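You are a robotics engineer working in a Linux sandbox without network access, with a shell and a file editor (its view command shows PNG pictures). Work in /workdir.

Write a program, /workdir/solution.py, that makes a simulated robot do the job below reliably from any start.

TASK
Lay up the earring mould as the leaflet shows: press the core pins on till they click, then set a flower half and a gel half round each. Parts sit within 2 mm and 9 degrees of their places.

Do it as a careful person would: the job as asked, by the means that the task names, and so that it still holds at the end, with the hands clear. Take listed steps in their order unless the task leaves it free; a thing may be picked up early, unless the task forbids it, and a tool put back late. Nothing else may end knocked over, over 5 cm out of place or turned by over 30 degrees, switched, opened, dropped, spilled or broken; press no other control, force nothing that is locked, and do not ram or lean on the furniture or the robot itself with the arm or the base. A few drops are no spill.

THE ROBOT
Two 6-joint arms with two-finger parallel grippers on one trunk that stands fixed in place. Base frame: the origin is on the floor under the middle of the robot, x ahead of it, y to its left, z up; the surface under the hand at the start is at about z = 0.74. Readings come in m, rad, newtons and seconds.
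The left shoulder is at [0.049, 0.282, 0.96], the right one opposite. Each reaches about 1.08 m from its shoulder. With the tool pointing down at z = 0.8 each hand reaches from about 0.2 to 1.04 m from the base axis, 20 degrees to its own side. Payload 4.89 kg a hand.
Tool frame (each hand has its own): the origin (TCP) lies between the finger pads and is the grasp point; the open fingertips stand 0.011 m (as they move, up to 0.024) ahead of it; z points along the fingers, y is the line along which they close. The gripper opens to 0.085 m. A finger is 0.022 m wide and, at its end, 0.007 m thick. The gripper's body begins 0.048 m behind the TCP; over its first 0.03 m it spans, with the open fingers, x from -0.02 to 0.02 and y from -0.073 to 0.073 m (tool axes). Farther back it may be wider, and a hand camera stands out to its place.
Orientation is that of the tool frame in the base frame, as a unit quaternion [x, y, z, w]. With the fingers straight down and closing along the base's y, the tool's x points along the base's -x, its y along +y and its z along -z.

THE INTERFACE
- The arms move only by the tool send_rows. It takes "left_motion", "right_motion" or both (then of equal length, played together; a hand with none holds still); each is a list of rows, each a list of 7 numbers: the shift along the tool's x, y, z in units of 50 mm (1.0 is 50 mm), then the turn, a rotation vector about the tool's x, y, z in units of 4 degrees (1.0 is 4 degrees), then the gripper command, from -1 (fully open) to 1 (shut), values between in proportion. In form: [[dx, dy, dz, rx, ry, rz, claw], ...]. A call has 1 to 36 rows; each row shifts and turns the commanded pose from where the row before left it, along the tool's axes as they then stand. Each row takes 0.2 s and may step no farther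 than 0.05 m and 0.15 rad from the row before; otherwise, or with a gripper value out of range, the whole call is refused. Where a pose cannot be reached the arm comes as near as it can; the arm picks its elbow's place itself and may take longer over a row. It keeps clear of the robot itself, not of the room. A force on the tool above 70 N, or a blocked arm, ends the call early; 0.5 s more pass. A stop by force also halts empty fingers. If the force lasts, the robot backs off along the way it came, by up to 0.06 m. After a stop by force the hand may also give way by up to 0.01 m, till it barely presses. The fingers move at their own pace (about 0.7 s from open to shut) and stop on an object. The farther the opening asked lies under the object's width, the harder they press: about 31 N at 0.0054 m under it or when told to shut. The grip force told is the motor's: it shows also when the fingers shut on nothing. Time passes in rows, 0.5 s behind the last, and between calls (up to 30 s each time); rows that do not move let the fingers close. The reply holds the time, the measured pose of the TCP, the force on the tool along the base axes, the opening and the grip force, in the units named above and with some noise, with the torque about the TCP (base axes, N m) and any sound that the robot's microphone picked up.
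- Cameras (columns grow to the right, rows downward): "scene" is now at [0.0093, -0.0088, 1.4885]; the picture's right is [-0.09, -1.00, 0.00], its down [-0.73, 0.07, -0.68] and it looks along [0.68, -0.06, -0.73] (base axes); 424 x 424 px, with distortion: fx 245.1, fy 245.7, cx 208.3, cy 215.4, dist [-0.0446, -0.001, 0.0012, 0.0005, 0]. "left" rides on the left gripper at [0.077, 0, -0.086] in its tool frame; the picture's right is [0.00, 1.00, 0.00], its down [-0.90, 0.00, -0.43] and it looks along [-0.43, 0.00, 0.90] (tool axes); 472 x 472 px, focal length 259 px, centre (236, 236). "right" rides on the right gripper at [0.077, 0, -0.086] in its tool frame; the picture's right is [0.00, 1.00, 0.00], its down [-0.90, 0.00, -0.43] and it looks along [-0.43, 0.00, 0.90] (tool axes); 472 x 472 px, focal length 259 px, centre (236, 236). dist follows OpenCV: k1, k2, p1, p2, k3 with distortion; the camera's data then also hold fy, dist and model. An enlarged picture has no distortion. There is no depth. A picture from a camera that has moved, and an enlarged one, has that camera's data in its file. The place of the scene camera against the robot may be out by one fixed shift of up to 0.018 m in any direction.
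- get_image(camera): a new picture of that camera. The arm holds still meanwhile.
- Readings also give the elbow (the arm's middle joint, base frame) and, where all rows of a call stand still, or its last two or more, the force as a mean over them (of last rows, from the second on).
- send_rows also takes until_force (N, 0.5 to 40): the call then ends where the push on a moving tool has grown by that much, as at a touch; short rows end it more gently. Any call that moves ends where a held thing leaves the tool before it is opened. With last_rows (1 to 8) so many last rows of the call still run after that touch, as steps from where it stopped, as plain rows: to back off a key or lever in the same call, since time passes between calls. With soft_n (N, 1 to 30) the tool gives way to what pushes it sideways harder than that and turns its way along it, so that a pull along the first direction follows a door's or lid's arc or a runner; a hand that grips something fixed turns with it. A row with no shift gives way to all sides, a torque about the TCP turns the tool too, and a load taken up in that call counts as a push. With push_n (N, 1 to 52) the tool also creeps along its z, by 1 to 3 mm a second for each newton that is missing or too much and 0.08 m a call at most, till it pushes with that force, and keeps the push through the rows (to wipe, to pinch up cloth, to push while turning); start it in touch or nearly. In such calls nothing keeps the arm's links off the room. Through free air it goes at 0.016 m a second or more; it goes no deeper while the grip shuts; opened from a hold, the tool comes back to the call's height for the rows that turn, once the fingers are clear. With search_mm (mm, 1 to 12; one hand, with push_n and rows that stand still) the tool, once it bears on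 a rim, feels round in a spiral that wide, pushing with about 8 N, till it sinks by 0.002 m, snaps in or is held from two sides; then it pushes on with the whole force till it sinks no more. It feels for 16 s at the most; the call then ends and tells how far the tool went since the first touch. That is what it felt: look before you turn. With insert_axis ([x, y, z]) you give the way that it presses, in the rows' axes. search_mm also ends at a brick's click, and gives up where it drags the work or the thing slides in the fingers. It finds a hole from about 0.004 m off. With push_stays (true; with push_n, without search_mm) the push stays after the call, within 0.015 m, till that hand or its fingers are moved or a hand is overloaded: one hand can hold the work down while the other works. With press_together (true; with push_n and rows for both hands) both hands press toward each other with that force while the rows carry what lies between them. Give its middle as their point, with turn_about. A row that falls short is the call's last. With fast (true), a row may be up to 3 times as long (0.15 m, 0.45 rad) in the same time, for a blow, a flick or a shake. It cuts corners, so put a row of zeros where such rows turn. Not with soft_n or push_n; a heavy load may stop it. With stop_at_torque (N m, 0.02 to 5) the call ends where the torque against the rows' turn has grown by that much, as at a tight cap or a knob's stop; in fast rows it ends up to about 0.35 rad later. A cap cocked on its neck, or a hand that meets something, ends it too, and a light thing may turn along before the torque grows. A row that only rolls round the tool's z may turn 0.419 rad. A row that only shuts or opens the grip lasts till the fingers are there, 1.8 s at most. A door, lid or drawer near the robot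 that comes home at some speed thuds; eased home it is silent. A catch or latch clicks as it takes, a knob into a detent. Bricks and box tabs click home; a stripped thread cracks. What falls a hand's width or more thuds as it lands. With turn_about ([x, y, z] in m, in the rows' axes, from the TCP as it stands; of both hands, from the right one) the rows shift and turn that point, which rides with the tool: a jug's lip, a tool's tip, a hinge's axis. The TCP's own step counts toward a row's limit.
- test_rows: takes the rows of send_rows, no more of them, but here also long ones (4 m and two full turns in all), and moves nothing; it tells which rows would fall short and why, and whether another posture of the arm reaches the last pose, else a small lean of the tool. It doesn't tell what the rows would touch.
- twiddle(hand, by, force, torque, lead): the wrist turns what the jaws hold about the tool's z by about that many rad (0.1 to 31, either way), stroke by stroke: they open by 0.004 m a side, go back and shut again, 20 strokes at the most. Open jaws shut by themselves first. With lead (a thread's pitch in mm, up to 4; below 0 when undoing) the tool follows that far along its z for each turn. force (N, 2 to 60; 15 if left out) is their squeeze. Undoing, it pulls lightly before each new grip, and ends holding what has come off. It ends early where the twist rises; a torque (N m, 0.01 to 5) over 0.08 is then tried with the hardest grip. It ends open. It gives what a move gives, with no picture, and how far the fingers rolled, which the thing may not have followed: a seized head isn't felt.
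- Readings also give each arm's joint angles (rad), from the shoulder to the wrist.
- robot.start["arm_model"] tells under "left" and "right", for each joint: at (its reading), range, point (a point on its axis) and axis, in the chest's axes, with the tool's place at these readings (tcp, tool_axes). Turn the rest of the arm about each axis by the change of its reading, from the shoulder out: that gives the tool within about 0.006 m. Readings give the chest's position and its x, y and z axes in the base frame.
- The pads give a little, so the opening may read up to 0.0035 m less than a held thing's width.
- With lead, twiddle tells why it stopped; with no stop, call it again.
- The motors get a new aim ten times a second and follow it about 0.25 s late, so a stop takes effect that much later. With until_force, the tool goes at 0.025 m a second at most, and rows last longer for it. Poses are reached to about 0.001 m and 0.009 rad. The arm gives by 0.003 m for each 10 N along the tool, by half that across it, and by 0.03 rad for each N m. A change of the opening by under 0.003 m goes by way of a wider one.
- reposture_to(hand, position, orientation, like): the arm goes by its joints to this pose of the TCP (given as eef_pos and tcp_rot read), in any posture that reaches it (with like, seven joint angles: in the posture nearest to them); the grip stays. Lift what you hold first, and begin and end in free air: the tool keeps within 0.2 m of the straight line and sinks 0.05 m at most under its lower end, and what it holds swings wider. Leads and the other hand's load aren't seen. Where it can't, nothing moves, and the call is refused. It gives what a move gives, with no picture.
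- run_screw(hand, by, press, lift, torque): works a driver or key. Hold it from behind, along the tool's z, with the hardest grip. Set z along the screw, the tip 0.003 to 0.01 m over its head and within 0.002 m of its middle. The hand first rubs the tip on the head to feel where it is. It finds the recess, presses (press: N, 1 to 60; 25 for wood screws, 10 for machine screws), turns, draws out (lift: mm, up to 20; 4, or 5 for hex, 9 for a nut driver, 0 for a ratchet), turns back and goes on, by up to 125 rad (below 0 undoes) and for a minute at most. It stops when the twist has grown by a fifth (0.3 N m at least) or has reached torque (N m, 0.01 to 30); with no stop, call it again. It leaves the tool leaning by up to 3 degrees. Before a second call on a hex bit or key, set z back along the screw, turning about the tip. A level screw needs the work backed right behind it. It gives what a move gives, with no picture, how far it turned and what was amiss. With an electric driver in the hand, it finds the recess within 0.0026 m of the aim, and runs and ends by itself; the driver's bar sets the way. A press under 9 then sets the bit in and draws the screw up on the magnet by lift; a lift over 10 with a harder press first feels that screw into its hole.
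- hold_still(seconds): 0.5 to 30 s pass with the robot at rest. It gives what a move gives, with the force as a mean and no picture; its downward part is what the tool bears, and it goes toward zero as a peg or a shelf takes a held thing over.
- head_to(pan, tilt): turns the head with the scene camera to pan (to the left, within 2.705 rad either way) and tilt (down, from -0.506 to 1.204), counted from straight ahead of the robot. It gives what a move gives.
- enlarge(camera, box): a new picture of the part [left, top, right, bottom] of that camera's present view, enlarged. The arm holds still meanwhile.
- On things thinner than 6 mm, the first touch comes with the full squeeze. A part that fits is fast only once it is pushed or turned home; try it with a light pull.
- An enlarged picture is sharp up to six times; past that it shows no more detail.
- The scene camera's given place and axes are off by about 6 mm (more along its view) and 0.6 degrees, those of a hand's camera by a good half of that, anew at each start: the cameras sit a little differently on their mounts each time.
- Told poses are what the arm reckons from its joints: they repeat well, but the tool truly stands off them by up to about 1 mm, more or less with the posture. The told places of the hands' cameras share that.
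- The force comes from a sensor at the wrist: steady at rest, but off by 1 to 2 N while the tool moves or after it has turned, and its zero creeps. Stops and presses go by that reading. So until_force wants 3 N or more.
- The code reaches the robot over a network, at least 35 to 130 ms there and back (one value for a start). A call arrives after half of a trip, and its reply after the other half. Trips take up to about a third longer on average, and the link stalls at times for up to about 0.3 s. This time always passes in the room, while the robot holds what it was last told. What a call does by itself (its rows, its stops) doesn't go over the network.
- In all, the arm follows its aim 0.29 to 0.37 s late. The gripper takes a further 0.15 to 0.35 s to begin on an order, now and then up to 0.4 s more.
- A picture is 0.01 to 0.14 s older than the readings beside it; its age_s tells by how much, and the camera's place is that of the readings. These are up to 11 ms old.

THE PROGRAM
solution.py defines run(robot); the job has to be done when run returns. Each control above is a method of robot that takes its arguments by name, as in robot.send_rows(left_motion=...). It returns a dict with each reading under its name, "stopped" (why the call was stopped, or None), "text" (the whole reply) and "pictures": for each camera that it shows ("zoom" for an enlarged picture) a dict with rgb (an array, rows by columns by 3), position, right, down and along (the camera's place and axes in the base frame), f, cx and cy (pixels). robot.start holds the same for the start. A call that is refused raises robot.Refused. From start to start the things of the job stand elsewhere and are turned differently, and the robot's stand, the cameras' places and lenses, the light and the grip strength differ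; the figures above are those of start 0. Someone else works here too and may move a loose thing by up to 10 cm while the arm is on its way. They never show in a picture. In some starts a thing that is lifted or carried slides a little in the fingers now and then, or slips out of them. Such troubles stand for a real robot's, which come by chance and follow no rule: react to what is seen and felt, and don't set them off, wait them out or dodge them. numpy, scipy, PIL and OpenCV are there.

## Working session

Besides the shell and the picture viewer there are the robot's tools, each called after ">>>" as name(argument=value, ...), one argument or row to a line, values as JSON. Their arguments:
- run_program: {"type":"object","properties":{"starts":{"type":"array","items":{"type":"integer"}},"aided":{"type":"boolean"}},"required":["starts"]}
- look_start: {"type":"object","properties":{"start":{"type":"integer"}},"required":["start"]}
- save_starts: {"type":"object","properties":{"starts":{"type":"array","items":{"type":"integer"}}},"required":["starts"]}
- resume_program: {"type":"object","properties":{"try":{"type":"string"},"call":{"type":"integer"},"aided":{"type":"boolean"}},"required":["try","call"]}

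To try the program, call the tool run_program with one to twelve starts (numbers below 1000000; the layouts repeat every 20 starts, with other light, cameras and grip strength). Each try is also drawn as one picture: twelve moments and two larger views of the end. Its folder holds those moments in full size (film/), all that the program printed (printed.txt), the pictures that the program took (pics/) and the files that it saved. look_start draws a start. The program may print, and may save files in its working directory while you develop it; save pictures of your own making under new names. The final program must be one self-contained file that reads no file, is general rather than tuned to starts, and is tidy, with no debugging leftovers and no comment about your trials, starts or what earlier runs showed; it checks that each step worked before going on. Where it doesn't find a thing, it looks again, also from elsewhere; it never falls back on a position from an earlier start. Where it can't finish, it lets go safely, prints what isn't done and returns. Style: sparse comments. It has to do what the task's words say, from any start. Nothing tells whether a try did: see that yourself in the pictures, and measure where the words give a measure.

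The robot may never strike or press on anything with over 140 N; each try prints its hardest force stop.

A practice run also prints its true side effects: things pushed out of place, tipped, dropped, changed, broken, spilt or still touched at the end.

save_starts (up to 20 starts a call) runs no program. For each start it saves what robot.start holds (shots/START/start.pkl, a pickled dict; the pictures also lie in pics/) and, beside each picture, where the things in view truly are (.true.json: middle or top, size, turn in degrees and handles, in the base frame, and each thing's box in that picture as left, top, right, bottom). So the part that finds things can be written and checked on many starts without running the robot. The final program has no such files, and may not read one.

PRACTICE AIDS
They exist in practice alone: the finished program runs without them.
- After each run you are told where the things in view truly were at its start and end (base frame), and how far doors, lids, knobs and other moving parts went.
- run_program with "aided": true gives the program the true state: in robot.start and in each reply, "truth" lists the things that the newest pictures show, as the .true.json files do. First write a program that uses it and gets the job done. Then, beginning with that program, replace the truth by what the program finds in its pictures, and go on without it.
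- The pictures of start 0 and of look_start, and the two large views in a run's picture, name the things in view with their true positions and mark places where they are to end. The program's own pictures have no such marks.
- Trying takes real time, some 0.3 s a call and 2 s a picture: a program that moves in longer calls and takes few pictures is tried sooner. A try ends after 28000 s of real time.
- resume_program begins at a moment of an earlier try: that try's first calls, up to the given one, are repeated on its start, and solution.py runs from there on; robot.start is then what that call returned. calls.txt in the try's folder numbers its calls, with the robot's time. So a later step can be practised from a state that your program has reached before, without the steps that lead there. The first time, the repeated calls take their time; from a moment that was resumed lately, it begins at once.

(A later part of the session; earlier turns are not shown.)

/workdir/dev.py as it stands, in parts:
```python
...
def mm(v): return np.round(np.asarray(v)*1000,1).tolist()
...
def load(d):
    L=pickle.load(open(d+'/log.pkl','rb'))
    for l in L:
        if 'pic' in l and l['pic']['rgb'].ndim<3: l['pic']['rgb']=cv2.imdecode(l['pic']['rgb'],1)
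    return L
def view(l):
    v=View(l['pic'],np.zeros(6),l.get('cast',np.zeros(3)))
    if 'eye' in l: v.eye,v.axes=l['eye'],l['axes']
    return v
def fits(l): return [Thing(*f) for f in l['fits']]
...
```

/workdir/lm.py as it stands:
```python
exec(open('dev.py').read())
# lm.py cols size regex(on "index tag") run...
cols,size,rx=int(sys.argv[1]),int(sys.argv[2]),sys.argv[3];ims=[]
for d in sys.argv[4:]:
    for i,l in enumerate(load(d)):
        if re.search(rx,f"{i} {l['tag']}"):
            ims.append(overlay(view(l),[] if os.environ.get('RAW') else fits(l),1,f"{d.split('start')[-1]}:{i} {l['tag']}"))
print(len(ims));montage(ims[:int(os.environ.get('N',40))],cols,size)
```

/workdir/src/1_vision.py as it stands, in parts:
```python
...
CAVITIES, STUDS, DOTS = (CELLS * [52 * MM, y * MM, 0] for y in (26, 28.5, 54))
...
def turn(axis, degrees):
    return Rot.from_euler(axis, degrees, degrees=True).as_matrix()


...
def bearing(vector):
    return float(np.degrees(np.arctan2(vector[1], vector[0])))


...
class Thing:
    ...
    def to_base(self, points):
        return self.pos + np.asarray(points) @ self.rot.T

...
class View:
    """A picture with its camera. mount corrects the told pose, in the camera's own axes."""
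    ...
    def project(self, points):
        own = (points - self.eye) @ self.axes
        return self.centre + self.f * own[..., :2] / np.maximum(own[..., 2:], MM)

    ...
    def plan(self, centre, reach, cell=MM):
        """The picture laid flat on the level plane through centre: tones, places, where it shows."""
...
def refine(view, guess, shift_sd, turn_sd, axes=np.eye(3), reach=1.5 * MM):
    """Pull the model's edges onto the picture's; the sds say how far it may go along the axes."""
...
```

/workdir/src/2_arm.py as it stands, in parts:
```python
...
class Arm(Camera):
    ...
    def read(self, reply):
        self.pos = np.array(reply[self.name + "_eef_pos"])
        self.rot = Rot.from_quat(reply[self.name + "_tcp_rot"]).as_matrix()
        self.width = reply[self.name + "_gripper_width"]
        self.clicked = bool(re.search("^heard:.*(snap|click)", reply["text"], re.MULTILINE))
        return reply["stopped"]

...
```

>>> run_program(
  starts=[0,1,2,5],
  aided=true,
)

```text
start 0: the program ran to its end; ended at 621 s after 435 calls; force stops 0; side effects: none; picture: runs/012_start0/film.png
truly, at the start (base frame, m): flower half middle [0.495, 0.08, 0.763], turned -90.0 degrees; beige gel half middle [0.563, -0.272, 0.763], turned -90.0 degrees; flower half middle [0.495, 0.01, 0.763], turned -90.0 degrees; beige gel half middle [0.563, -0.342, 0.763], turned -90.0 degrees; flower half middle [0.563, 0.08, 0.763], turned -90.0 degrees; pink gel half middle [0.631, -0.272, 0.763], turned -90.0 degrees; flower half middle [0.563, 0.01, 0.763], turned -90.0 degrees; pink gel half middle [0.631, -0.342, 0.763], turned -90.0 degrees; flower half middle [0.631, 0.08, 0.763], turned -90.0 degrees; green gel half middle [0.495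, -0.272, 0.763], turned -90.0 degrees; flower half middle [0.631, 0.01, 0.763], turned -90.0 degrees; green gel half middle [0.495, -0.342, 0.763], turned -90.0 degrees; core pin middle [0.695, -0.08, 0.763], turned 115.0 degrees; core pin middle [0.678, -0.2, 0.763], turned -50.0 degrees; core pin middle [0.6, -0.04, 0.763], turned 101.0 degrees; core pin middle [0.434, -0.165, 0.751], turned -41.0 degrees
truly, at the end (base frame, m): flower half middle [0.508, -0.144, 0.762], turned 90.0 degrees; beige gel half middle [0.527, -0.209, 0.759], turned 119.0 degrees; flower half middle [0.508, -0.107, 0.762], turned -91.0 degrees; flower half middle [0.56, -0.144, 0.762], turned 90.0 degrees; pink gel half middle [0.56, -0.162, 0.762], turned 89.0 degrees; flower half middle [0.56, -0.107, 0.762], turned -90.0 degrees; flower half middle [0.612, -0.144, 0.762], turned 89.0 degrees; green gel half middle [0.575, -0.208, 0.755], turned 86.0 degrees; flower half middle [0.613, -0.108, 0.762], turned -90.0 degrees; core pin middle [0.612, -0.154, 0.771], turned 117.0 degrees; core pin middle [0.56, -0.154, 0.771], turned -52.0 degrees; core pin middle [0.56, -0.097, 0.771], turned 101.0 degrees; core pin middle [0.508, -0.154, 0.771], turned 164.0 degrees; core pin middle [0.612, -0.097, 0.771], turned -35.0 degrees; green t-shirt middle [0.609, 0.391, 0.775], its own corners (two of the hem, then the upper outer ends) [[0.529, 0.396, 0.742], [0.606, 0.414, 0.742], [0.627, 0.291, 0.741], [0.549, 0.463, 0.743]], the middle of its top edge [0.702, 0.338, 0.742], 18% lying open; cream middle [0.537, 0.58, 0.757], turned -90.0 degrees
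Trying again: the flower part slipped out of the fingers.
Trying again: the pink part slipped out of the fingers.
Trying again: the green part slipped out of the fingers.
Trying again: the beige part slipped out of the fingers.
Trying again: the pink part has slid in the fingers.
Trying again: the pink part has slid in the fingers.
Trying again: the fingers did not close on the green part.
Trying again: the beige part is not where it was.
Trying again: the fingers did not close on the green part.
Trying again: the fingers did not close on the green part.
Trying again: the fingers did not close on the green part.
Trying again: the fingers did not close on the green part.
Trying again: the fingers did not close on the green part.
Trying again: the fingers did not close on the green part.
Trying again: the fingers did not close on the green part.
Trying again: the fingers did not close on the green part.
Trying again: the fingers did not close on the green part.
Trying again: the fingers did not close on the green part.
Trying again: the fingers did not close on the green part.
Trying again: the fingers did not close on the green part.
Trying again: the fingers did not close on the green part.
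Trying again: the fingers did not close on the green part.
Trying again: the fingers did not close on the green part.
Trying again: the fingers did not close on the green part.
Trying again: the fingers did not close on the green part.
Trying again: the fingers did not close on the green part.
Trying again: the fingers did not close on the green part.
Trying again: the fingers did not close on the green part.
Trying again: the fingers did not close on the green part.
Stopped: too many tries went wrong. Not done: gel in cavity 2, gel in cavity 6.

start 1: the program ran to its end; ended at 648 s after 605 calls; force stops 11, the hardest at 108 N; side effects: none; picture: runs/012_start1/film.png
truly, at the start (base frame, m): flower half middle [0.645, 0.13, 0.763], turned -90.0 degrees; beige gel half middle [0.713, -0.222, 0.763], turned -90.0 degrees; flower half middle [0.645, 0.06, 0.763], turned -90.0 degrees; beige gel half middle [0.713, -0.292, 0.763], turned -90.0 degrees; flower half middle [0.713, 0.13, 0.763], turned -90.0 degrees; pink gel half middle [0.781, -0.222, 0.763], turned -90.0 degrees; flower half middle [0.713, 0.06, 0.763], turned -90.0 degrees; pink gel half middle [0.781, -0.292, 0.763], turned -90.0 degrees; flower half middle [0.781, 0.13, 0.763], turned -90.0 degrees; green gel half middle [0.645, -0.222, 0.763], turned -90.0 degrees; flower half middle [0.781, 0.06, 0.763], turned -90.0 degrees; green gel half middle [0.645, -0.292, 0.763], turned -90.0 degrees; core pin middle [0.864, 0.049, 0.763], turned -80.0 degrees; core pin middle [0.605, -0.406, 0.763], turned -59.0 degrees; core pin middle [0.874, 0.164, 0.763], turned 124.0 degrees; core pin middle [0.587, 0.076, 0.751], turned 75.0 degrees
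truly, at the end (base frame, m): flower half middle [0.645, 0.13, 0.763], turned -90.0 degrees; beige gel half middle [0.713, -0.222, 0.763], turned -90.0 degrees; flower half middle [0.645, 0.06, 0.763], turned -90.0 degrees; flower half middle [0.713, 0.13, 0.763], turned -90.0 degrees; pink gel half middle [0.781, -0.222, 0.763], turned -90.0 degrees; flower half middle [0.713, 0.06, 0.763], turned -90.0 degrees; flower half middle [0.781, 0.13, 0.763], turned -90.0 degrees; green gel half middle [0.645, -0.222, 0.763], turned -90.0 degrees; flower half middle [0.781, 0.06, 0.763], turned -90.0 degrees; green gel half middle [0.645, -0.292, 0.763], turned -90.0 degrees; core pin middle [0.658, -0.103, 0.771], turned -75.0 degrees; core pin middle [0.605, -0.406, 0.763], turned -59.0 degrees; core pin middle [0.658, -0.046, 0.771], turned 119.0 degrees; core pin middle [0.571, -0.11, 0.752], turned 85.0 degrees; core pin middle [0.734, -0.263, 0.763], turned -86.0 degrees; earring mould middle [0.71, -0.074, 0.758], turned -90.0 degrees
ngers met something on the way down.
Trying again: the fingers met something on the way down.
Trying again: the fingers met something on the way down.
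Trying again: the fingers met something on the way down.
Trying again: the arm was stopped in row 7 (left hand): the force on the tool passed its limit at 78 N (the readings are from after the stop) (hand on the other arm); the commanded pose is now the measured one.
Trying again: the pin did not click.
Trying again: the pin did not click.
Trying again: the fingers did not close on the pin part.
Trying again: the pin did not click.
Trying again: the pin did not click.
Trying again: the pin did not click.
Trying again: the pin did not click.
Trying again: the pin did not click.
Trying again: the pin did not click.
Trying again: the pin part is not where it was.
Trying again: the pin part is not where it was.
Trying again: the pin part is not where it was.
Trying again: the pin part is not where it was.
Trying again: the pin part is not where it was.
Trying again: the pin part is not where it was.
Trying again: the pin part is not where it was.
Trying again: the pin part is not where it was.
Trying again: the pin part is not where it was.
Trying again: the pin part is not where it was.
Trying again: the pin part is not where it was.
Trying again: the pin part is not where it was.
Trying again: the pin part is not where it was.
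Trying again: the pin part is not where it was.
Trying again: the pin part is not where it was.
Trying again: the pin part is not where it was.
Trying again: the pin part is not where it was.
Trying again: the pin part is not where it was.
Trying again: the pin part is not where it was.
Trying again: the pin part is not where it was.
Trying again: the pin part is not where it was.
Trying again: the pin part is not where it was.
Trying again: the pin part is not where it was.
Trying again: the pin part is not where it was.
Trying again: the pin part is not where it was.
Trying again: the pin part is not where it was.
Trying again: the pin part is not where it was.
Trying again: the pin part is not where it was.
Trying again: the pin part is not where it was.
Stopped: too many tries went wrong. Not done: pin in cavity 3, pin in cavity 4, pin in cavity 5, pin in cavity 6, flower in cavity 1, flower in cavity 2, flower in cavity 3, flower in cavity 4, flower in cavity 5, flower in cavity 6, gel in cavity 1, gel in cavity 2, gel in cavity 3, gel in cavity 4, gel in cavity 5, gel in cavity 6.

start 2: the program ran to its end; ended at 446 s after 291 calls; force stops 0; side effects: none; picture: runs/012_start2/film.png
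truly, at the start (base frame, m): flower half middle [0.545, 0.03, 0.763], turned -90.0 degrees; beige gel half middle [0.613, -0.322, 0.763], turned -90.0 degrees; flower half middle [0.545, -0.04, 0.763], turned -90.0 degrees; beige gel half middle [0.613, -0.392, 0.763], turned -90.0 degrees; flower half middle [0.613, 0.03, 0.763], turned -90.0 degrees; pink gel half middle [0.681, -0.322, 0.763], turned -90.0 degrees; flower half middle [0.613, -0.04, 0.763], turned -90.0 degrees; pink gel half middle [0.681, -0.392, 0.763], turned -90.0 degrees; flower half middle [0.681, 0.03, 0.763], turned -90.0 degrees; green gel half middle [0.545, -0.322, 0.763], turned -90.0 degrees; flower half middle [0.681, -0.04, 0.763], turned -90.0 degrees; green gel half middle [0.545, -0.392, 0.763], turned -90.0 degrees; core pin middle [0.7, 0.213, 0.751], turned -67.0 degrees; core pin middle [0.734, -0.39, 0.763], turned -137.0 degrees; core pin middle [0.652, 0.191, 0.751], turned -91.0 degrees; core pin middle [0.515, -0.469, 0.763], turned 15.0 degrees
truly, at the end (base frame, m): flower half middle [0.559, -0.156, 0.762], turned -91.0 degrees; beige gel half middle [0.559, -0.139, 0.762], turned -91.0 degrees; flower half middle [0.558, -0.193, 0.762], turned 90.0 degrees; beige gel half middle [0.559, -0.21, 0.762], turned 90.0 degrees; flower half middle [0.61, -0.193, 0.762], turned 88.0 degrees; pink gel half middle [0.611, -0.139, 0.762], turned -91.0 degrees; flower half middle [0.611, -0.156, 0.762], turned -90.0 degrees; pink gel half middle [0.61, -0.211, 0.762], turned 88.0 degrees; flower half middle [0.663, -0.193, 0.762], turned 89.0 degrees; green gel half middle [0.663, -0.139, 0.762], turned -90.0 degrees; flower half middle [0.663, -0.156, 0.762], turned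 -90.0 degrees; green gel half middle [0.662, -0.211, 0.762], turned 90.0 degrees; core pin middle [0.559, -0.146, 0.771], turned -158.0 degrees; core pin middle [0.662, -0.203, 0.771], turned -139.0 degrees; core pin middle [0.61, -0.203, 0.771], turned 178.0 degrees; core pin middle [0.663, -0.146, 0.771], turned 14.0 degrees
Trying again: the fingers did not close on the pin part.
Trying again: the fingers met something on the way down.
Trying again: the green part has slid in the fingers.
Trying again: the beige part has slid in the fingers.
The mould is laid up.

start 5: the program ran to its end; ended at 899 s after 616 calls; force stops 0; side effects: none; picture: runs/012_start5/film.png
truly, at the start (base frame, m): flower half middle [0.495, 0.13, 0.763], turned -90.0 degrees; beige gel half middle [0.563, -0.222, 0.763], turned -90.0 degrees; flower half middle [0.495, 0.06, 0.763], turned -90.0 degrees; beige gel half middle [0.563, -0.292, 0.763], turned -90.0 degrees; flower half middle [0.563, 0.13, 0.763], turned -90.0 degrees; pink gel half middle [0.631, -0.222, 0.763], turned -90.0 degrees; flower half middle [0.563, 0.06, 0.763], turned -90.0 degrees; pink gel half middle [0.631, -0.292, 0.763], turned -90.0 degrees; flower half middle [0.631, 0.13, 0.763], turned -90.0 degrees; green gel half middle [0.495, -0.222, 0.763], turned -90.0 degrees; flower half middle [0.631, 0.06, 0.763], turned -90.0 degrees; green gel half middle [0.495, -0.292, 0.763], turned -90.0 degrees; core pin middle [0.429, -0.116, 0.745], turned 93.0 degrees; core pin middle [0.653, 0.241, 0.763], turned -70.0 degrees; core pin middle [0.535, -0.346, 0.763], turned 100.0 degrees; core pin middle [0.449, 0.077, 0.763], turned 162.0 degrees
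truly, at the end (base frame, m): flower half middle [0.508, -0.093, 0.762], turned 90.0 degrees; beige gel half middle [0.563, -0.222, 0.763], turned -90.0 degrees; flower half middle [0.508, -0.057, 0.762], turned -89.0 degrees; beige gel half middle [0.563, -0.292, 0.763], turned -90.0 degrees; flower half middle [0.56, -0.093, 0.762], turned 87.0 degrees; pink gel half middle [0.35, -0.127, 0.743], turned 90.0 degrees; flower half middle [0.56, -0.056, 0.762], turned -91.0 degrees; pink gel half middle [0.56, -0.038, 0.762], turned -91.0 degrees; flower half middle [0.612, -0.057, 0.762], turned -88.0 degrees; green gel half middle [0.495, -0.222, 0.763], turned -90.0 degrees; flower half middle [0.611, -0.093, 0.762], turned 91.0 degrees; core pin middle [0.612, -0.103, 0.771], turned -37.0 degrees; core pin middle [0.56, -0.103, 0.771], turned -106.0 degrees; core pin middle [0.508, -0.046, 0.771], turned -70.0 degrees; core pin middle [0.508, -0.103, 0.771], turned 100.0 degrees; core pin middle [0.56, -0.046, 0.771], turned 164.0 degrees
Trying again: the green part has slid in the fingers.
Trying again: the pink part has slid in the fingers.
Trying again: the pink part has slid in the fingers.
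Trying again: the pink part has slid in the fingers.
Trying again: the pink part has slid in the fingers.
Trying again: the pink part has slid in the fingers.
Trying again: the pink part has slid in the fingers.
Trying again: the pink part has slid in the fingers.
Trying again: the pink part has slid in the fingers.
Trying again: the pink part has slid in the fingers.
Trying again: the pink part has slid in the fingers.
Trying again: the pink part has slid in the fingers.
Trying again: the pink part has slid in the fingers.
Trying again: the pink part has slid in the fingers.
Trying again: the pink part has slid in the fingers.
Trying again: the pink part has slid in the fingers.
Trying again: the pink part has slid in the fingers.
Trying again: the pink part has slid in the fingers.
Trying again: the pink part has slid in the fingers.
Trying again: the pink part has slid in the fingers.
Trying again: the pink part has slid in the fingers.
Trying again: the pink part has slid in the fingers.
Trying again: the pink part has slid in the fingers.
Trying again: the pink part has slid in the fingers.
Trying again: the pink part has slid in the fingers.
Trying again: the pink part has slid in the fingers.
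Trying again: the pink part has slid in the fingers.
Trying again: the pink part has slid in the fingers.
Trying again: the pink part has slid in the fingers.
Stopped: too many tries went wrong. Not done: gel in cavity 1, gel in cavity 2, gel in cavity 4, gel in cavity 6.
```

```bash
cd /workdir; grep -v find_parts runs/012_start1/out.txt | cut -c1-210 | head -48
```

```text
> survey
  #1 t2.5 r travel<park [500.1, -482.5, 1060.1] [-0.0, -0.2, 0.2] F [-0.3, 0.1, -0.2] w 85.1 0.1  
  #2 t4.6 l travel<park [499.3, 482.9, 1060.1] [0.0, -0.1, -0.2] F [0.4, 0.3, -0.3] w 85.1 0.0  
  #4 pic 0 face<find_mould
  #6 pic 1 face<find_mould
  #7 pic 2 find_mould<survey
< fit_mould mould@[709.2, -58.6, 768.9] h0.4 t0.2 m0.77
  #8 pic 3 survey<lay_up
  #9 pic 4 survey<lay_up
  #10 pic 5 survey<lay_up
< survey None
> calibrate right
  #11 t20.1 r travel<face [709.1, -94.1, 884.6] [-89.8, 0.1, -0.1] F [-0.9, -1.3, 0.9] w 85.1 0.1  
  #12 pic 6 calibrate<use
< fit_mould mould@[709.9, -67.8, 764.4] h-0.2 t0.2 m0.90
  #13 t23.7 r travel<face [786.9, -60.5, 884.0] [-4.0, 23.7, -0.7] F [0.1, 0.7, 0.1] w 85.1 0.0  
  #14 pic 7 calibrate<use
< fit_mould mould@[704.8, -73.7, 767.0] h-0.2 t0.3 m0.89
  #15 t25.0 r travel<face [783.4, -61.2, 901.1] [-4.0, 23.5, -0.8] F [0.1, 1.1, 0.2] w 85.1 0.0  
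  #16 pic 8 calibrate<use
< fit_mould mould@[704.9, -73.9, 766.6] h-0.2 t0.3 m0.88
  #17 t26.8 r travel<face [776.7, -52.5, 902.9] [23.0, 22.4, 11.8] F [0.2, 0.7, 0.1] w 85.1 0.1  
  #18 pic 9 calibrate<use
< fit_mould mould@[705.3, -76.6, 766.6] h-0.2 t0.3 m0.89
< calibrate None
  #19 t28.0 r travel<park [776.9, -52.7, 906.3] [22.8, 22.1, 11.8] F [0.0, 0.9, 0.4] w 85.1 0.1  
> calibrate left
  #20 t31.9 l travel<face [691.5, -56.8, 1060.1] [-81.7, -0.1, -0.1] F [-0.8, 1.3, 3.3] w 85.1 0.0  
  #21 pic 10 calibrate<use
< fit_mould mould@[706.8, -75.0, 762.2] h0.1 t0.2 m0.92
  #22 t33.1 l travel<face [693.6, -56.0, 1060.2] [-80.2, 0.5, -0.5] F [-0.9, 0.6, 2.9] w 85.1 0.0  
  #23 pic 11 calibrate<use
< fit_mould mould@[706.5, -75.3, 762.5] h0.1 t0.3 m0.92
  #24 t35.3 l travel<face [666.2, -13.4, 1031.2] [-61.9, -35.1, -3.8] F [0.4, 1.1, 3.3] w 85.1 0.0  
  #25 pic 12 calibrate<use
< fit_mould mould@[706.8, -76.2, 761.8] h-0.1 t0.3 m0.89
  #26 t39.1 l travel<face [692.3, -11.0, 997.1] [38.9, 4.3, -15.9] F [1.7, 0.9, -1.0] w 85.1 0.0  
  #27 pic 13 calibrate<use
< fit_mould mould@[709.8, -76.8, 763.0] h0.2 t0.2 m0.88
< calibrate None
> fill pin 0 pin@[864.3, 66.9, 768.7] h0.0 t0.0 m0.87
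> locate pin@[864.3, 66.9, 768.7] h0.0 t0.0 m0.87
  #28 t41.4 l travel<locate [769.2, -31.4, 1007.9] [-3.1, -2.5, -13.1] F [1.2, 0.7, 0.4] w 37.6 0.0  ['stops so far: 1, the hardest at 89 N', 'stopped in row 8 (left hand): the force on the tool passed its limi
> inspect pin@[864.3, 66.9, 768.7] h0.0 t0.0 m0.87 0.07
  #29 pic 14 inspect<locate
< inspect pin@[863.3, 49.8, 762.0] h0.0 t0.0 m0.94
  #30 t42.9 l travel<locate [775.5, -22.1, 1002.1] [-3.0, 0.6, -10.2] F [3.7, 6.3, 5.7] w 38.5 2.8  ['stops so far: 2, the hardest at 89 N', 'stopped in row 3 (right hand): the force on the tool passed its limi
> inspect pin@[863.3, 49.8, 762.0] h0.0 t0.0 m0.94 0.07
```

```bash
cd /workdir && grep -E '^  (mould|seat|off|HIGH|NOT|audit)|MISHAP' runs/012_start2/out.txt | cut -c1-150 | head -90
```

```text
MISHAP the fingers did not close on the pin part
MISHAP the fingers met something on the way down
  mould [0.3, -0.0, 0.0] 0.23 held [0.5, 0.2, 0.0] [-0.   -0.    0.04] 0.77
  seat pin 0 [0.3, -0.3, 0.0] 0 0.0 0.88 True
  mould [0.1, 0.2, 0.0] 0.23 held [-1.2, 0.5, 0.0] [-0.   -0.    0.07] 0.76
  seat pin 1 [0.6, 0.0, 0.0] 0 0.0 0.86 True
  mould [-0.5, -0.1, 0.0] 0.28 held [-0.9, 0.4, -0.0] [ 0.   -0.    0.13] 0.74
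  seat pin 2 [1.0, 0.4, 0.0] 0 0.0 0.87 True
  mould [-0.0, -0.0, 0.0] 0.27 held [1.4, 0.2, 0.0] [ 0.   -0.    0.01] 0.75
  seat pin 3 [2.0, -0.1, 0.0] 0 0.0 0.88 True
  NOT SEATED
  mould [-0.2, 0.1, 0.0] 0.21 held [-2.2, 0.0, -0.0] [0. 0. 0.] 0.74
  seat pin 4 [1.2, -0.4, 0.0] 0 0.0 0.89 True
  mould [1.5, 0.4, 0.0] 0.21 held [-2.0, -0.2, 2.0] [ 1.59  1.57 -0.1 ] 0.75
  seat pin 5 [0.4, -0.2, 0.0] 0 0.0 0.87 True
  seat pin 0 [-0.2, 0.3, 0.0] 0 0.0 0.89 True
  seat pin 1 [-0.2, -0.3, 0.0] 0 0.0 0.85 True
  seat pin 2 [0.3, 0.3, 0.0] 0 0.0 0.9 True
  seat pin 3 [0.4, -0.3, 0.0] 0 0.0 0.82 True
  seat pin 4 [0.6, 0.3, 0.0] 0 0.0 0.87 True
  seat pin 5 [0.8, -0.2, 0.0] 0 0.0 0.89 True
  audit []
  mould [0.3, -1.0, 0.0] 0.29 held [0.2, -0.9, 0.0] [-0.    0.    0.55] 0.71
  off [-0.2, 0.5, 3.3]
  seat flower 0 [-0.4, 1.1, 0.0] 0.9 0.0 0.77 True
  mould [-0.9, 0.5, 0.0] 0.29 held [1.6, -0.8, 0.0] [ 0.   -0.    0.38] 0.77
  off [-0.3, -0.4, 3.0]
  seat flower 1 [-0.3, -0.8, 0.0] 0.7 0.0 0.73 True
  mould [0.8, 0.7, 0.0] 0.41 held [0.2, -1.1, -0.0] [-0.    0.    0.92] 0.72
  off [0.3, 0.0, 3.9]
  seat flower 2 [0.2, 1.1, 0.0] 0.4 0.0 0.76 True
  mould [0.4, -0.3, 0.0] 0.42 held [1.4, 0.1, 0.0] [ 0.    0.   -0.03] 0.79
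  off [0.2, -0.4, 3.0]
  seat flower 3 [-0.6, -0.5, 0.0] 2.0 0.0 0.76 True
  mould [0.1, 0.7, 0.0] 0.3 held [-0.4, -1.1, -0.0] [ 0.  0. -0.] 0.71
  off [-0.1, 0.3, 2.1]
  seat flower 4 [-0.4, 1.6, 0.0] 1.2 0.0 0.76 True
  NOT SEATED
  mould [-0.7, 0.4, 0.0] 0.29 held [1.2, -0.6, 0.0] [-0.   -0.    1.24] 0.77
  off [0.4, 0.3, 2.6]
  seat flower 5 [-0.4, -1.4, 0.0] 1.4 0.0 0.79 True
  NOT SEATED
  seat flower 0 [-0.4, 0.3, 0.0] 0.9 0.0 0.74 True
  seat flower 1 [-0.2, 0.2, 0.0] 0.8 0.0 0.75 True
  seat flower 2 [0.2, 0.1, 0.0] 0.9 0.0 0.76 True
  seat flower 3 [0.5, -0.2, 0.0] 2.2 0.0 0.76 True
  seat flower 4 [0.8, 0.4, 0.0] 1.2 0.0 0.74 True
  seat flower 5 [0.9, -0.6, 0.0] 0.9 0.0 0.77 True
  seat pin 0 [-0.1, 0.3, 0.0] 0 0.0 0.87 True
  seat pin 1 [-0.2, -0.3, 0.0] 0 0.0 0.83 True
  seat pin 2 [0.8, 0.6, -0.4] 0 2.8 0.89 True
  seat pin 3 [0.6, -0.5, 0.0] 0 0.0 0.75 True
  seat pin 4 [2.5, 0.8, -1.7] 0 5.3 0.82 True
  seat pin 5 [2.7, -1.0, -1.5] 0 6.3 0.81 True
  audit [('pin', 4), ('pin', 5)]
  mould [-1.0, -0.0, 0.0] 0.3 held [-0.3, -0.3, -0.0] [ 0. -0. -0.] 0.76
  off [0.3, 0.3, 4.0]
  seat gel 2 [-0.3, -0.7, 0.4] 0.4 16.8 0.72 True
  NOT SEATED
  mould [-0.2, 0.7, 0.0] 0.21 held [0.4, -0.3, -0.0] [-0.    0.    0.48] 0.76
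  off [0.4, -0.3, 3.1]
  seat gel 4 [-0.1, -1.2, -0.4] 0.7 24.9 0.83 True
  NOT SEATED
  mould [2.4, 0.1, 0.0] 0.24 held [-1.8, -1.2, -1.5] [  1.35 -20.32   0.88] 0.75
MISHAP the green part has slid in the fingers
  mould [0.1, 0.0, 0.0] 0.22 held [-0.0, -1.1, -0.0] [0.   0.   1.24] 0.74
  off [0.4, 0.3, 2.1]
  seat gel 5 [-0.2, 1.7, -1.3] 0.3 25.1 0.81 True
  NOT SEATED
  mould [-0.2, -0.7, 0.0] 0.27 held [-1.1, -1.1, -0.0] [ 0.   -0.    0.15] 0.71
  off [-0.0, -0.6, 2.1]
  seat gel 3 [-0.3, 1.3, -0.4] 1.4 25.4 0.8 True
  NOT SEATED
  mould [-2.4, -1.1, 0.0] 0.27 held [0.0, -0.5, 0.0] [ 0.   -0.   -0.08] 0.74
  off [0.2, 0.1, 2.7]
  seat gel 0 [0.2, -1.2, 0.4] 0.4 25.3 0.81 True
  NOT SEATED
  mould [2.4, 0.2, 0.0] 0.2 held [-1.8, -0.9, -2.8] [  1.22 -32.34   1.68] 0.76
MISHAP the beige part has slid in the fingers
  mould [-0.0, -0.3, 0.0] 0.21 held [0.8, -1.0, -0.5] [  0.43 -10.94   0.86] 0.73
  off [-0.3, 0.7, 5.0]
  HIGH
  seat gel 1 [-0.2, 1.5, 0.0] 0.6 0.0 0.85 True
  NOT SEATED
  seat flower 0 [-0.2, 0.3, 0.0] 0.1 0.0 0.7 True
  seat flower 1 [-0.2, 0.2, 0.0] 1.0 0.0 0.71 True
  seat flower 2 [0.3, -0.1, 0.0] 0.4 0.0 0.77 True
  seat flower 3 [0.1, -0.1, 0.0] 1.8 0.0 0.76 True
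  seat flower 4 [0.9, 0.3, 0.0] 0.4 0.0 0.75 True
  seat flower 5 [1.1, -0.1, 0.0] 0.4 0.0 0.77 True
```

```bash
cd /workdir && sed -n 11,20p runs/012_start1/calls.txt | cut -c1-300; python lm.py 4 400 'aim_at' runs/012_start2
```

```text
11 20.1 s send_rows
12 20.2 s enlarge
13 23.7 s send_rows
14 23.8 s enlarge
15 25.0 s send_rows
16 25.1 s enlarge
17 26.8 s send_rows
18 26.9 s enlarge
19 28.0 s send_rows
20 31.9 s send_rows
20
```

View /workdir/m.png

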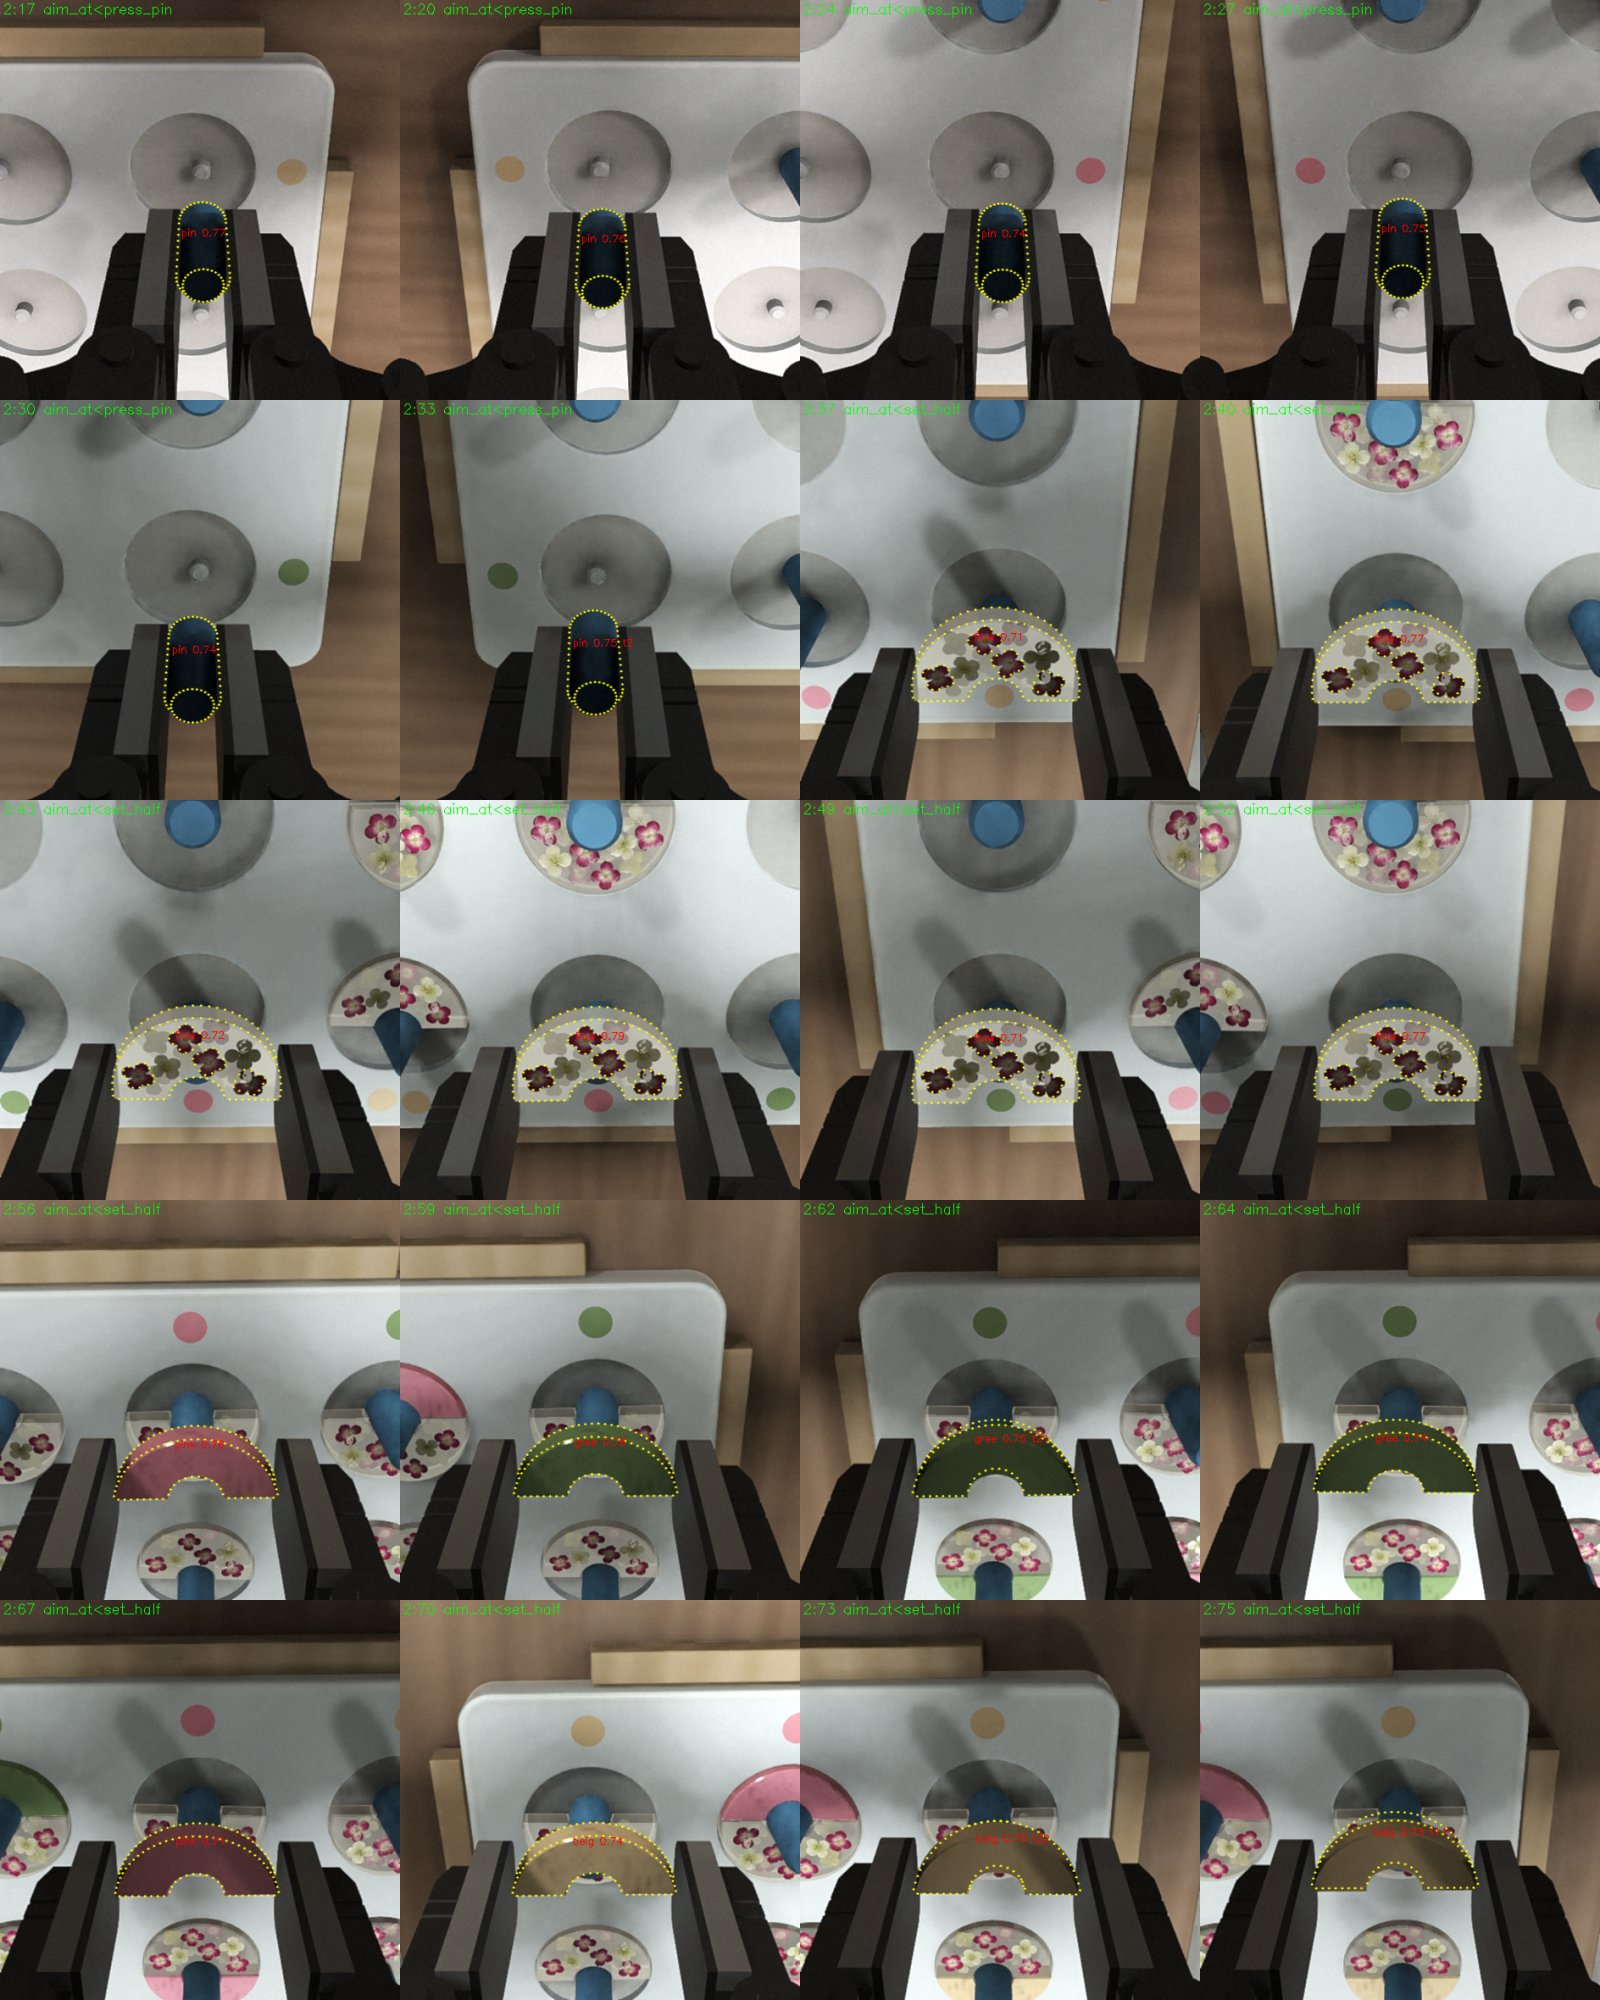

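```bash
cd /workdir && cat > t4.py <<'E'
exec(open('dev.py').read())
def dot(v,C):
    C=np.array(C,float)
    for half in(.008,.0065,.0065):
        t,pl,sh=v.plan(C,half,.0002)
        if not sh.all(): return None
        r=np.hypot(*(pl-C)[...,:2].transpose(2,0,1))
        ch=t[...,1:]-np.median(t[(r>half*.85)&(r<half)][:,1:],0);s=np.linalg.norm(ch,axis=2)*(r<half)
        m=s>np.percentile(s,90)*.5
        C=pl[m].mean(0)
    rad=np.sqrt(m.sum()*.04/np.pi)
    return (C,rad) if abs(rad-4)<.2 and np.abs(np.std(pl[m][:,:2],0)*1000-2).max()<.15 else None
if __name__=='__main__':
  d=sys.argv[1];L=load(d)
  M=np.array(pickle.load(open('Ms.pkl','rb'))[int(d.split('start')[-1])%20]);M=np.r_[M[:2],.764]
  for i,l in enumerate(L):
    if l['cam']=='scene' or 'eye' not in l or 'inspect' in l['tag']: continue
    v=view(l);o=[(k,dot(v,M+g)) for k,g in enumerate(DOTS)]
    if i<int(sys.argv[2]): print(i,l['cam'][0],l['tag'][:8],round(bearing(-v.axes[:,0])),l['pic']['age_s'],[(k,mm(c[0]-M-DOTS[k])[:2]) for k,c in o if c])
E
python t4.py runs/012_start2 62; grep -A0 -E 'calibrate|fit_mould' runs/012_start2/out.txt | grep -v pic | cut -c1-100
```

```text
6 r calibrat 180 0.132 [(1, [-3.8, -3.2]), (3, [-1.6, -3.5]), (4, [1.3, 0.7]), (5, [0.6, -3.7])]
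7 r calibrat -90 0.141 [(0, [0.3, 1.6]), (1, [-0.5, -2.4]), (3, [1.5, -2.6]), (4, [4.1, 1.1]), (5, [3.4, -2.9])]
8 r calibrat -90 0.121 [(2, [1.4, 1.4]), (4, [3.6, 1.1]), (5, [3.0, -3.6])]
9 r calibrat 0 0.121 [(0, [-1.2, 4.2]), (2, [1.0, 3.9]), (4, [3.1, 3.6]), (5, [2.4, -1.0])]
10 l calibrat 180 0.131 [(0, [0.1, -1.2]), (1, [-0.5, -1.6]), (2, [0.1, -1.4]), (3, [-0.3, -1.9]), (4, [0.4, -1.6])]
11 l calibrat -127 0.121 [(0, [1.2, -0.2]), (1, [0.6, -0.8]), (2, [1.5, -0.4]), (3, [0.9, -1.0]), (4, [1.6, -0.7]), (5, [1.2, -1.3])]
12 l calibrat -120 0.124 [(0, [0.2, 0.5]), (1, [-0.2, -0.5]), (2, [0.7, 0.3]), (3, [0.3, -0.8]), (4, [1.2, 0.0])]
13 l calibrat -23 0.113 [(0, [-0.2, 2.5]), (1, [-0.7, 2.0]), (2, [0.1, 2.3]), (3, [-0.5, 1.7]), (4, [0.3, 2.1]), (5, [-0.2, 1.5])]
17 l aim_at<p -90 0.137 [(0, [-1.3, -0.1])]
18 l fill<lay -90 0.123 []
20 l aim_at<p -90 0.122 [(1, [-1.1, 0.5])]
21 l fill<lay -90 0.138 []
24 l aim_at<p -90 0.14 [(2, [-1.7, -0.1])]
25 l fill<lay -90 0.139 []
27 l aim_at<p -90 0.138 [(3, [-1.5, 0.4])]
28 l fill<lay -90 0.123 []
30 r aim_at<p -90 0.117 [(4, [-0.4, -0.1])]
31 r fill<lay -90 0.13 []
33 r aim_at<p -91 0.122 [(5, [-0.3, 0.5])]
34 r fill<lay -91 0.122 []
35 r audit<la -91 0.125 [(0, [1.2, 1.2]), (1, [-0.5, 1.7]), (2, [1.0, 0.4]), (3, [-0.7, 0.8]), (4, [0.7, -0.4]), (5, [-0.9, 0.1])]
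37 r aim_at<s -1 0.124 [(0, [1.5, -0.6])]
38 r fill<lay -1 0.123 []
40 r aim_at<s 179 0.132 [(1, [-1.1, 1.8])]
41 r fill<lay 179 0.138 []
43 r aim_at<s -1 0.14 []
44 r fill<lay 0 0.119 []
46 r aim_at<s 179 0.128 [(3, [0.1, 1.5])]
47 r fill<lay 178 0.111 []
49 r aim_at<s -2 0.126 [(4, [2.0, -0.6])]
50 r fill<lay -2 0.125 []
52 r aim_at<s 178 0.131 [(5, [-0.3, 1.9])]
53 r fill<lay 180 0.14 []
54 r audit<la -91 0.113 [(0, [1.4, 1.3]), (2, [1.2, 0.4]), (3, [-0.6, 0.9]), (4, [0.9, -0.5]), (5, [-0.8, 0.1])]
56 r aim_at<s 178 0.115 [(2, [0.4, 1.3])]
57 r fill<lay 178 0.125 [(2, [0.0, 0.8])]
59 r aim_at<s 178 0.11 [(4, [0.2, 1.2])]
60 r fill<lay 179 0.129 [(4, [0.0, 1.1])]
< fit_mould mould@[614.4, -165.0, 765.6] h-0.3 t0.4 m0.67
--
> calibrate right
--
< fit_mould mould@[609.1, -174.0, 772.3] h-0.4 t0.1 m0.88
--
< fit_mould mould@[613.6, -175.1, 771.2] h-0.3 t0.2 m0.88
--
< fit_mould mould@[607.4, -175.4, 771.7] h-0.4 t0.2 m0.91
--
< fit_mould mould@[610.7, -174.6, 772.1] h-0.4 t0.3 m0.91
< calibrate None
--
> calibrate left
--
< fit_mould mould@[610.0, -176.5, 764.7] h-0.2 t0.1 m0.89
--
< fit_mould mould@[611.2, -175.6, 765.1] h-0.3 t0.1 m0.88
--
< fit_mould mould@[609.6, -174.5, 765.5] h-0.2 t0.1 m0.86
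--
< fit_mould mould@[609.6, -173.0, 765.2] h-0.3 t0.1 m0.88
< calibrate None
```

```bash
cd /workdir && cat > t5.py <<'E'
__name__='x';exec(open('t4.py').read())
Z=np.zeros(6)
for d in sys.argv[1:]:
  L=load(d);M=np.array(pickle.load(open('Ms.pkl','rb'))[int(d.split('start')[-1])%20]);M=np.r_[M[:2],.764]
  for cam in('right','left'):
    cal=[l for l in L if l['cam']==cam and 'calib' in l['tag']]
    if not cal: continue
    vs=[view(l) for l in cal];fs=[fits(l)[0] for l in cal]
    U=np.array([v.project(f.to_base(DOTS)) for v,f in zip(vs,fs)])
    U2=np.array([[v.project((dot(v,p) or [p])[0]) for p in f.to_base(DOTS)] for v,f in zip(vs,fs)])
    for u in U,U2:
        res=lambda x:np.array([View(v.picture,x,0).project(x[6:9]+DOTS@turn('z',x[9]*57.3).T) for v in vs])-u
        r=least_squares(lambda x:res(x).ravel(),np.r_[Z,M,0],loss='soft_l1',f_scale=.5,x_scale=1e-3)
        print(d[-7:],cam,r.x*1000,np.abs(res(r.x)).max().round(2))
  for l in L:
    if 'audit' in l['tag']:
        v=view(l);print(refine(v,Thing('mould',M,np.eye(3)),.01,2),fits(l)[0],[round(float(refine(v,t,.01,(0,0,5)).pos[2]*1000),1) for t in fits(l)])
E
python t5.py runs/012_start{0,2,5}; python lm.py 4 400 '^(14|15|16|19|22|23|38|57|60|71|76|77) ' runs/012_start2
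```

```text
_start0 right [  -1.14   -2.64   -0.58    8.75   -4.63    0.02  561.05 -125.71  763.53   -1.07] 0.6
_start0 right [  -1.16   -2.5    -0.55    9.47   -4.44   -0.52  561.05 -125.71  763.49   -0.52] 0.54
mould@[560.4, -126.2, 763.6] h-0.1 t0.0 m0.95 pin@[508.4, -97.4, 770.5] h0.0 t0.0 m0.92 [756.7, 756.9, 756.6, 757.2, 756.5, 756.3]
mould@[560.9, -126.1, 763.6] h-0.1 t0.1 m0.94 flower@[508.5, -107.4, 761.8] h-91.4 t0.0 m0.81 [757.6, 761.8, 761.1, 762.3, 755.2, 756.4, 756.6, 758.8, 757.7, 757.9, 755.9, 749.9]
_start2 right [   0.86   -4.1     8.35   -1.65   -2.24    9.68  609.82 -174.36  762.88  -16.13] 0.57
_start2 right [   0.78   -4.11    8.39   -1.57   -1.69    8.85  609.82 -174.38  762.85  -15.23] 0.51
_start2 left [  -0.95   -2.28    2.03    1.21    3.92   -2.82  609.46 -174.84  762.23   -0.61] 0.87
_start2 left [  -0.9    -2.13    2.07    1.91    3.57   -2.27  609.45 -174.83  762.22   -1.3 ] 0.86
mould@[610.3, -174.4, 763.2] h-0.9 t0.1 m0.90 pin@[558.7, -144.8, 769.9] h0.0 t0.0 m0.89 [756.1, 757.5, 755.7, 756.6, 755.0, 756.6]
mould@[610.5, -174.3, 763.1] h-1.0 t0.1 m0.88 flower@[558.4, -154.6, 761.1] h-91.8 t0.0 m0.74 [755.9, 760.2, 760.8, 760.5, 755.7, 757.1, 755.4, 758.9, 757.3, 752.5, 754.9, 755.4]
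mould@[610.7, -173.9, 763.1] h-1.0 t0.3 m0.85 flower@[558.9, -154.2, 761.1] h-91.1 t0.0 m0.70 [758.2, 760.4, 761.2, 759.7, 756.5, 757.7, 760.7, 755.0, 757.9, 757.0, 765.7, 758.4, 756.0, 755.9, 757.2, 752.6, 756.4, 756.5]
_start5 right [ -0.35   1.39  -6.41   5.46   2.43  -0.73 560.74 -74.12 763.     5.28] 6.52
_start5 right [ -0.84   0.89  -6.75   3.31   4.2   -1.01 560.76 -74.29 762.96   5.68] 4.12
_start5 left [  0.33   0.62   2.24   2.6   -5.6   19.84 559.38 -74.43 761.8  -18.07] 1.19
_start5 left [  0.44   0.6    2.32   2.61  -6.25  20.74 559.37 -74.43 761.74 -19.09] 0.97
mould@[559.8, -73.5, 762.9] h0.3 t0.0 m0.94 pin@[507.6, -45.0, 770.0] h0.0 t0.0 m0.90 [755.7, 756.3, 755.3, 756.6, 753.9, 755.5]
mould@[559.9, -73.7, 762.8] h0.1 t0.2 m0.93 flower@[507.8, -55.5, 761.2] h-88.9 t0.0 m0.80 [755.9, 762.1, 760.9, 761.8, 755.0, 755.8, 757.9, 755.9, 756.7, 752.6, 753.5, 754.7]
12
```

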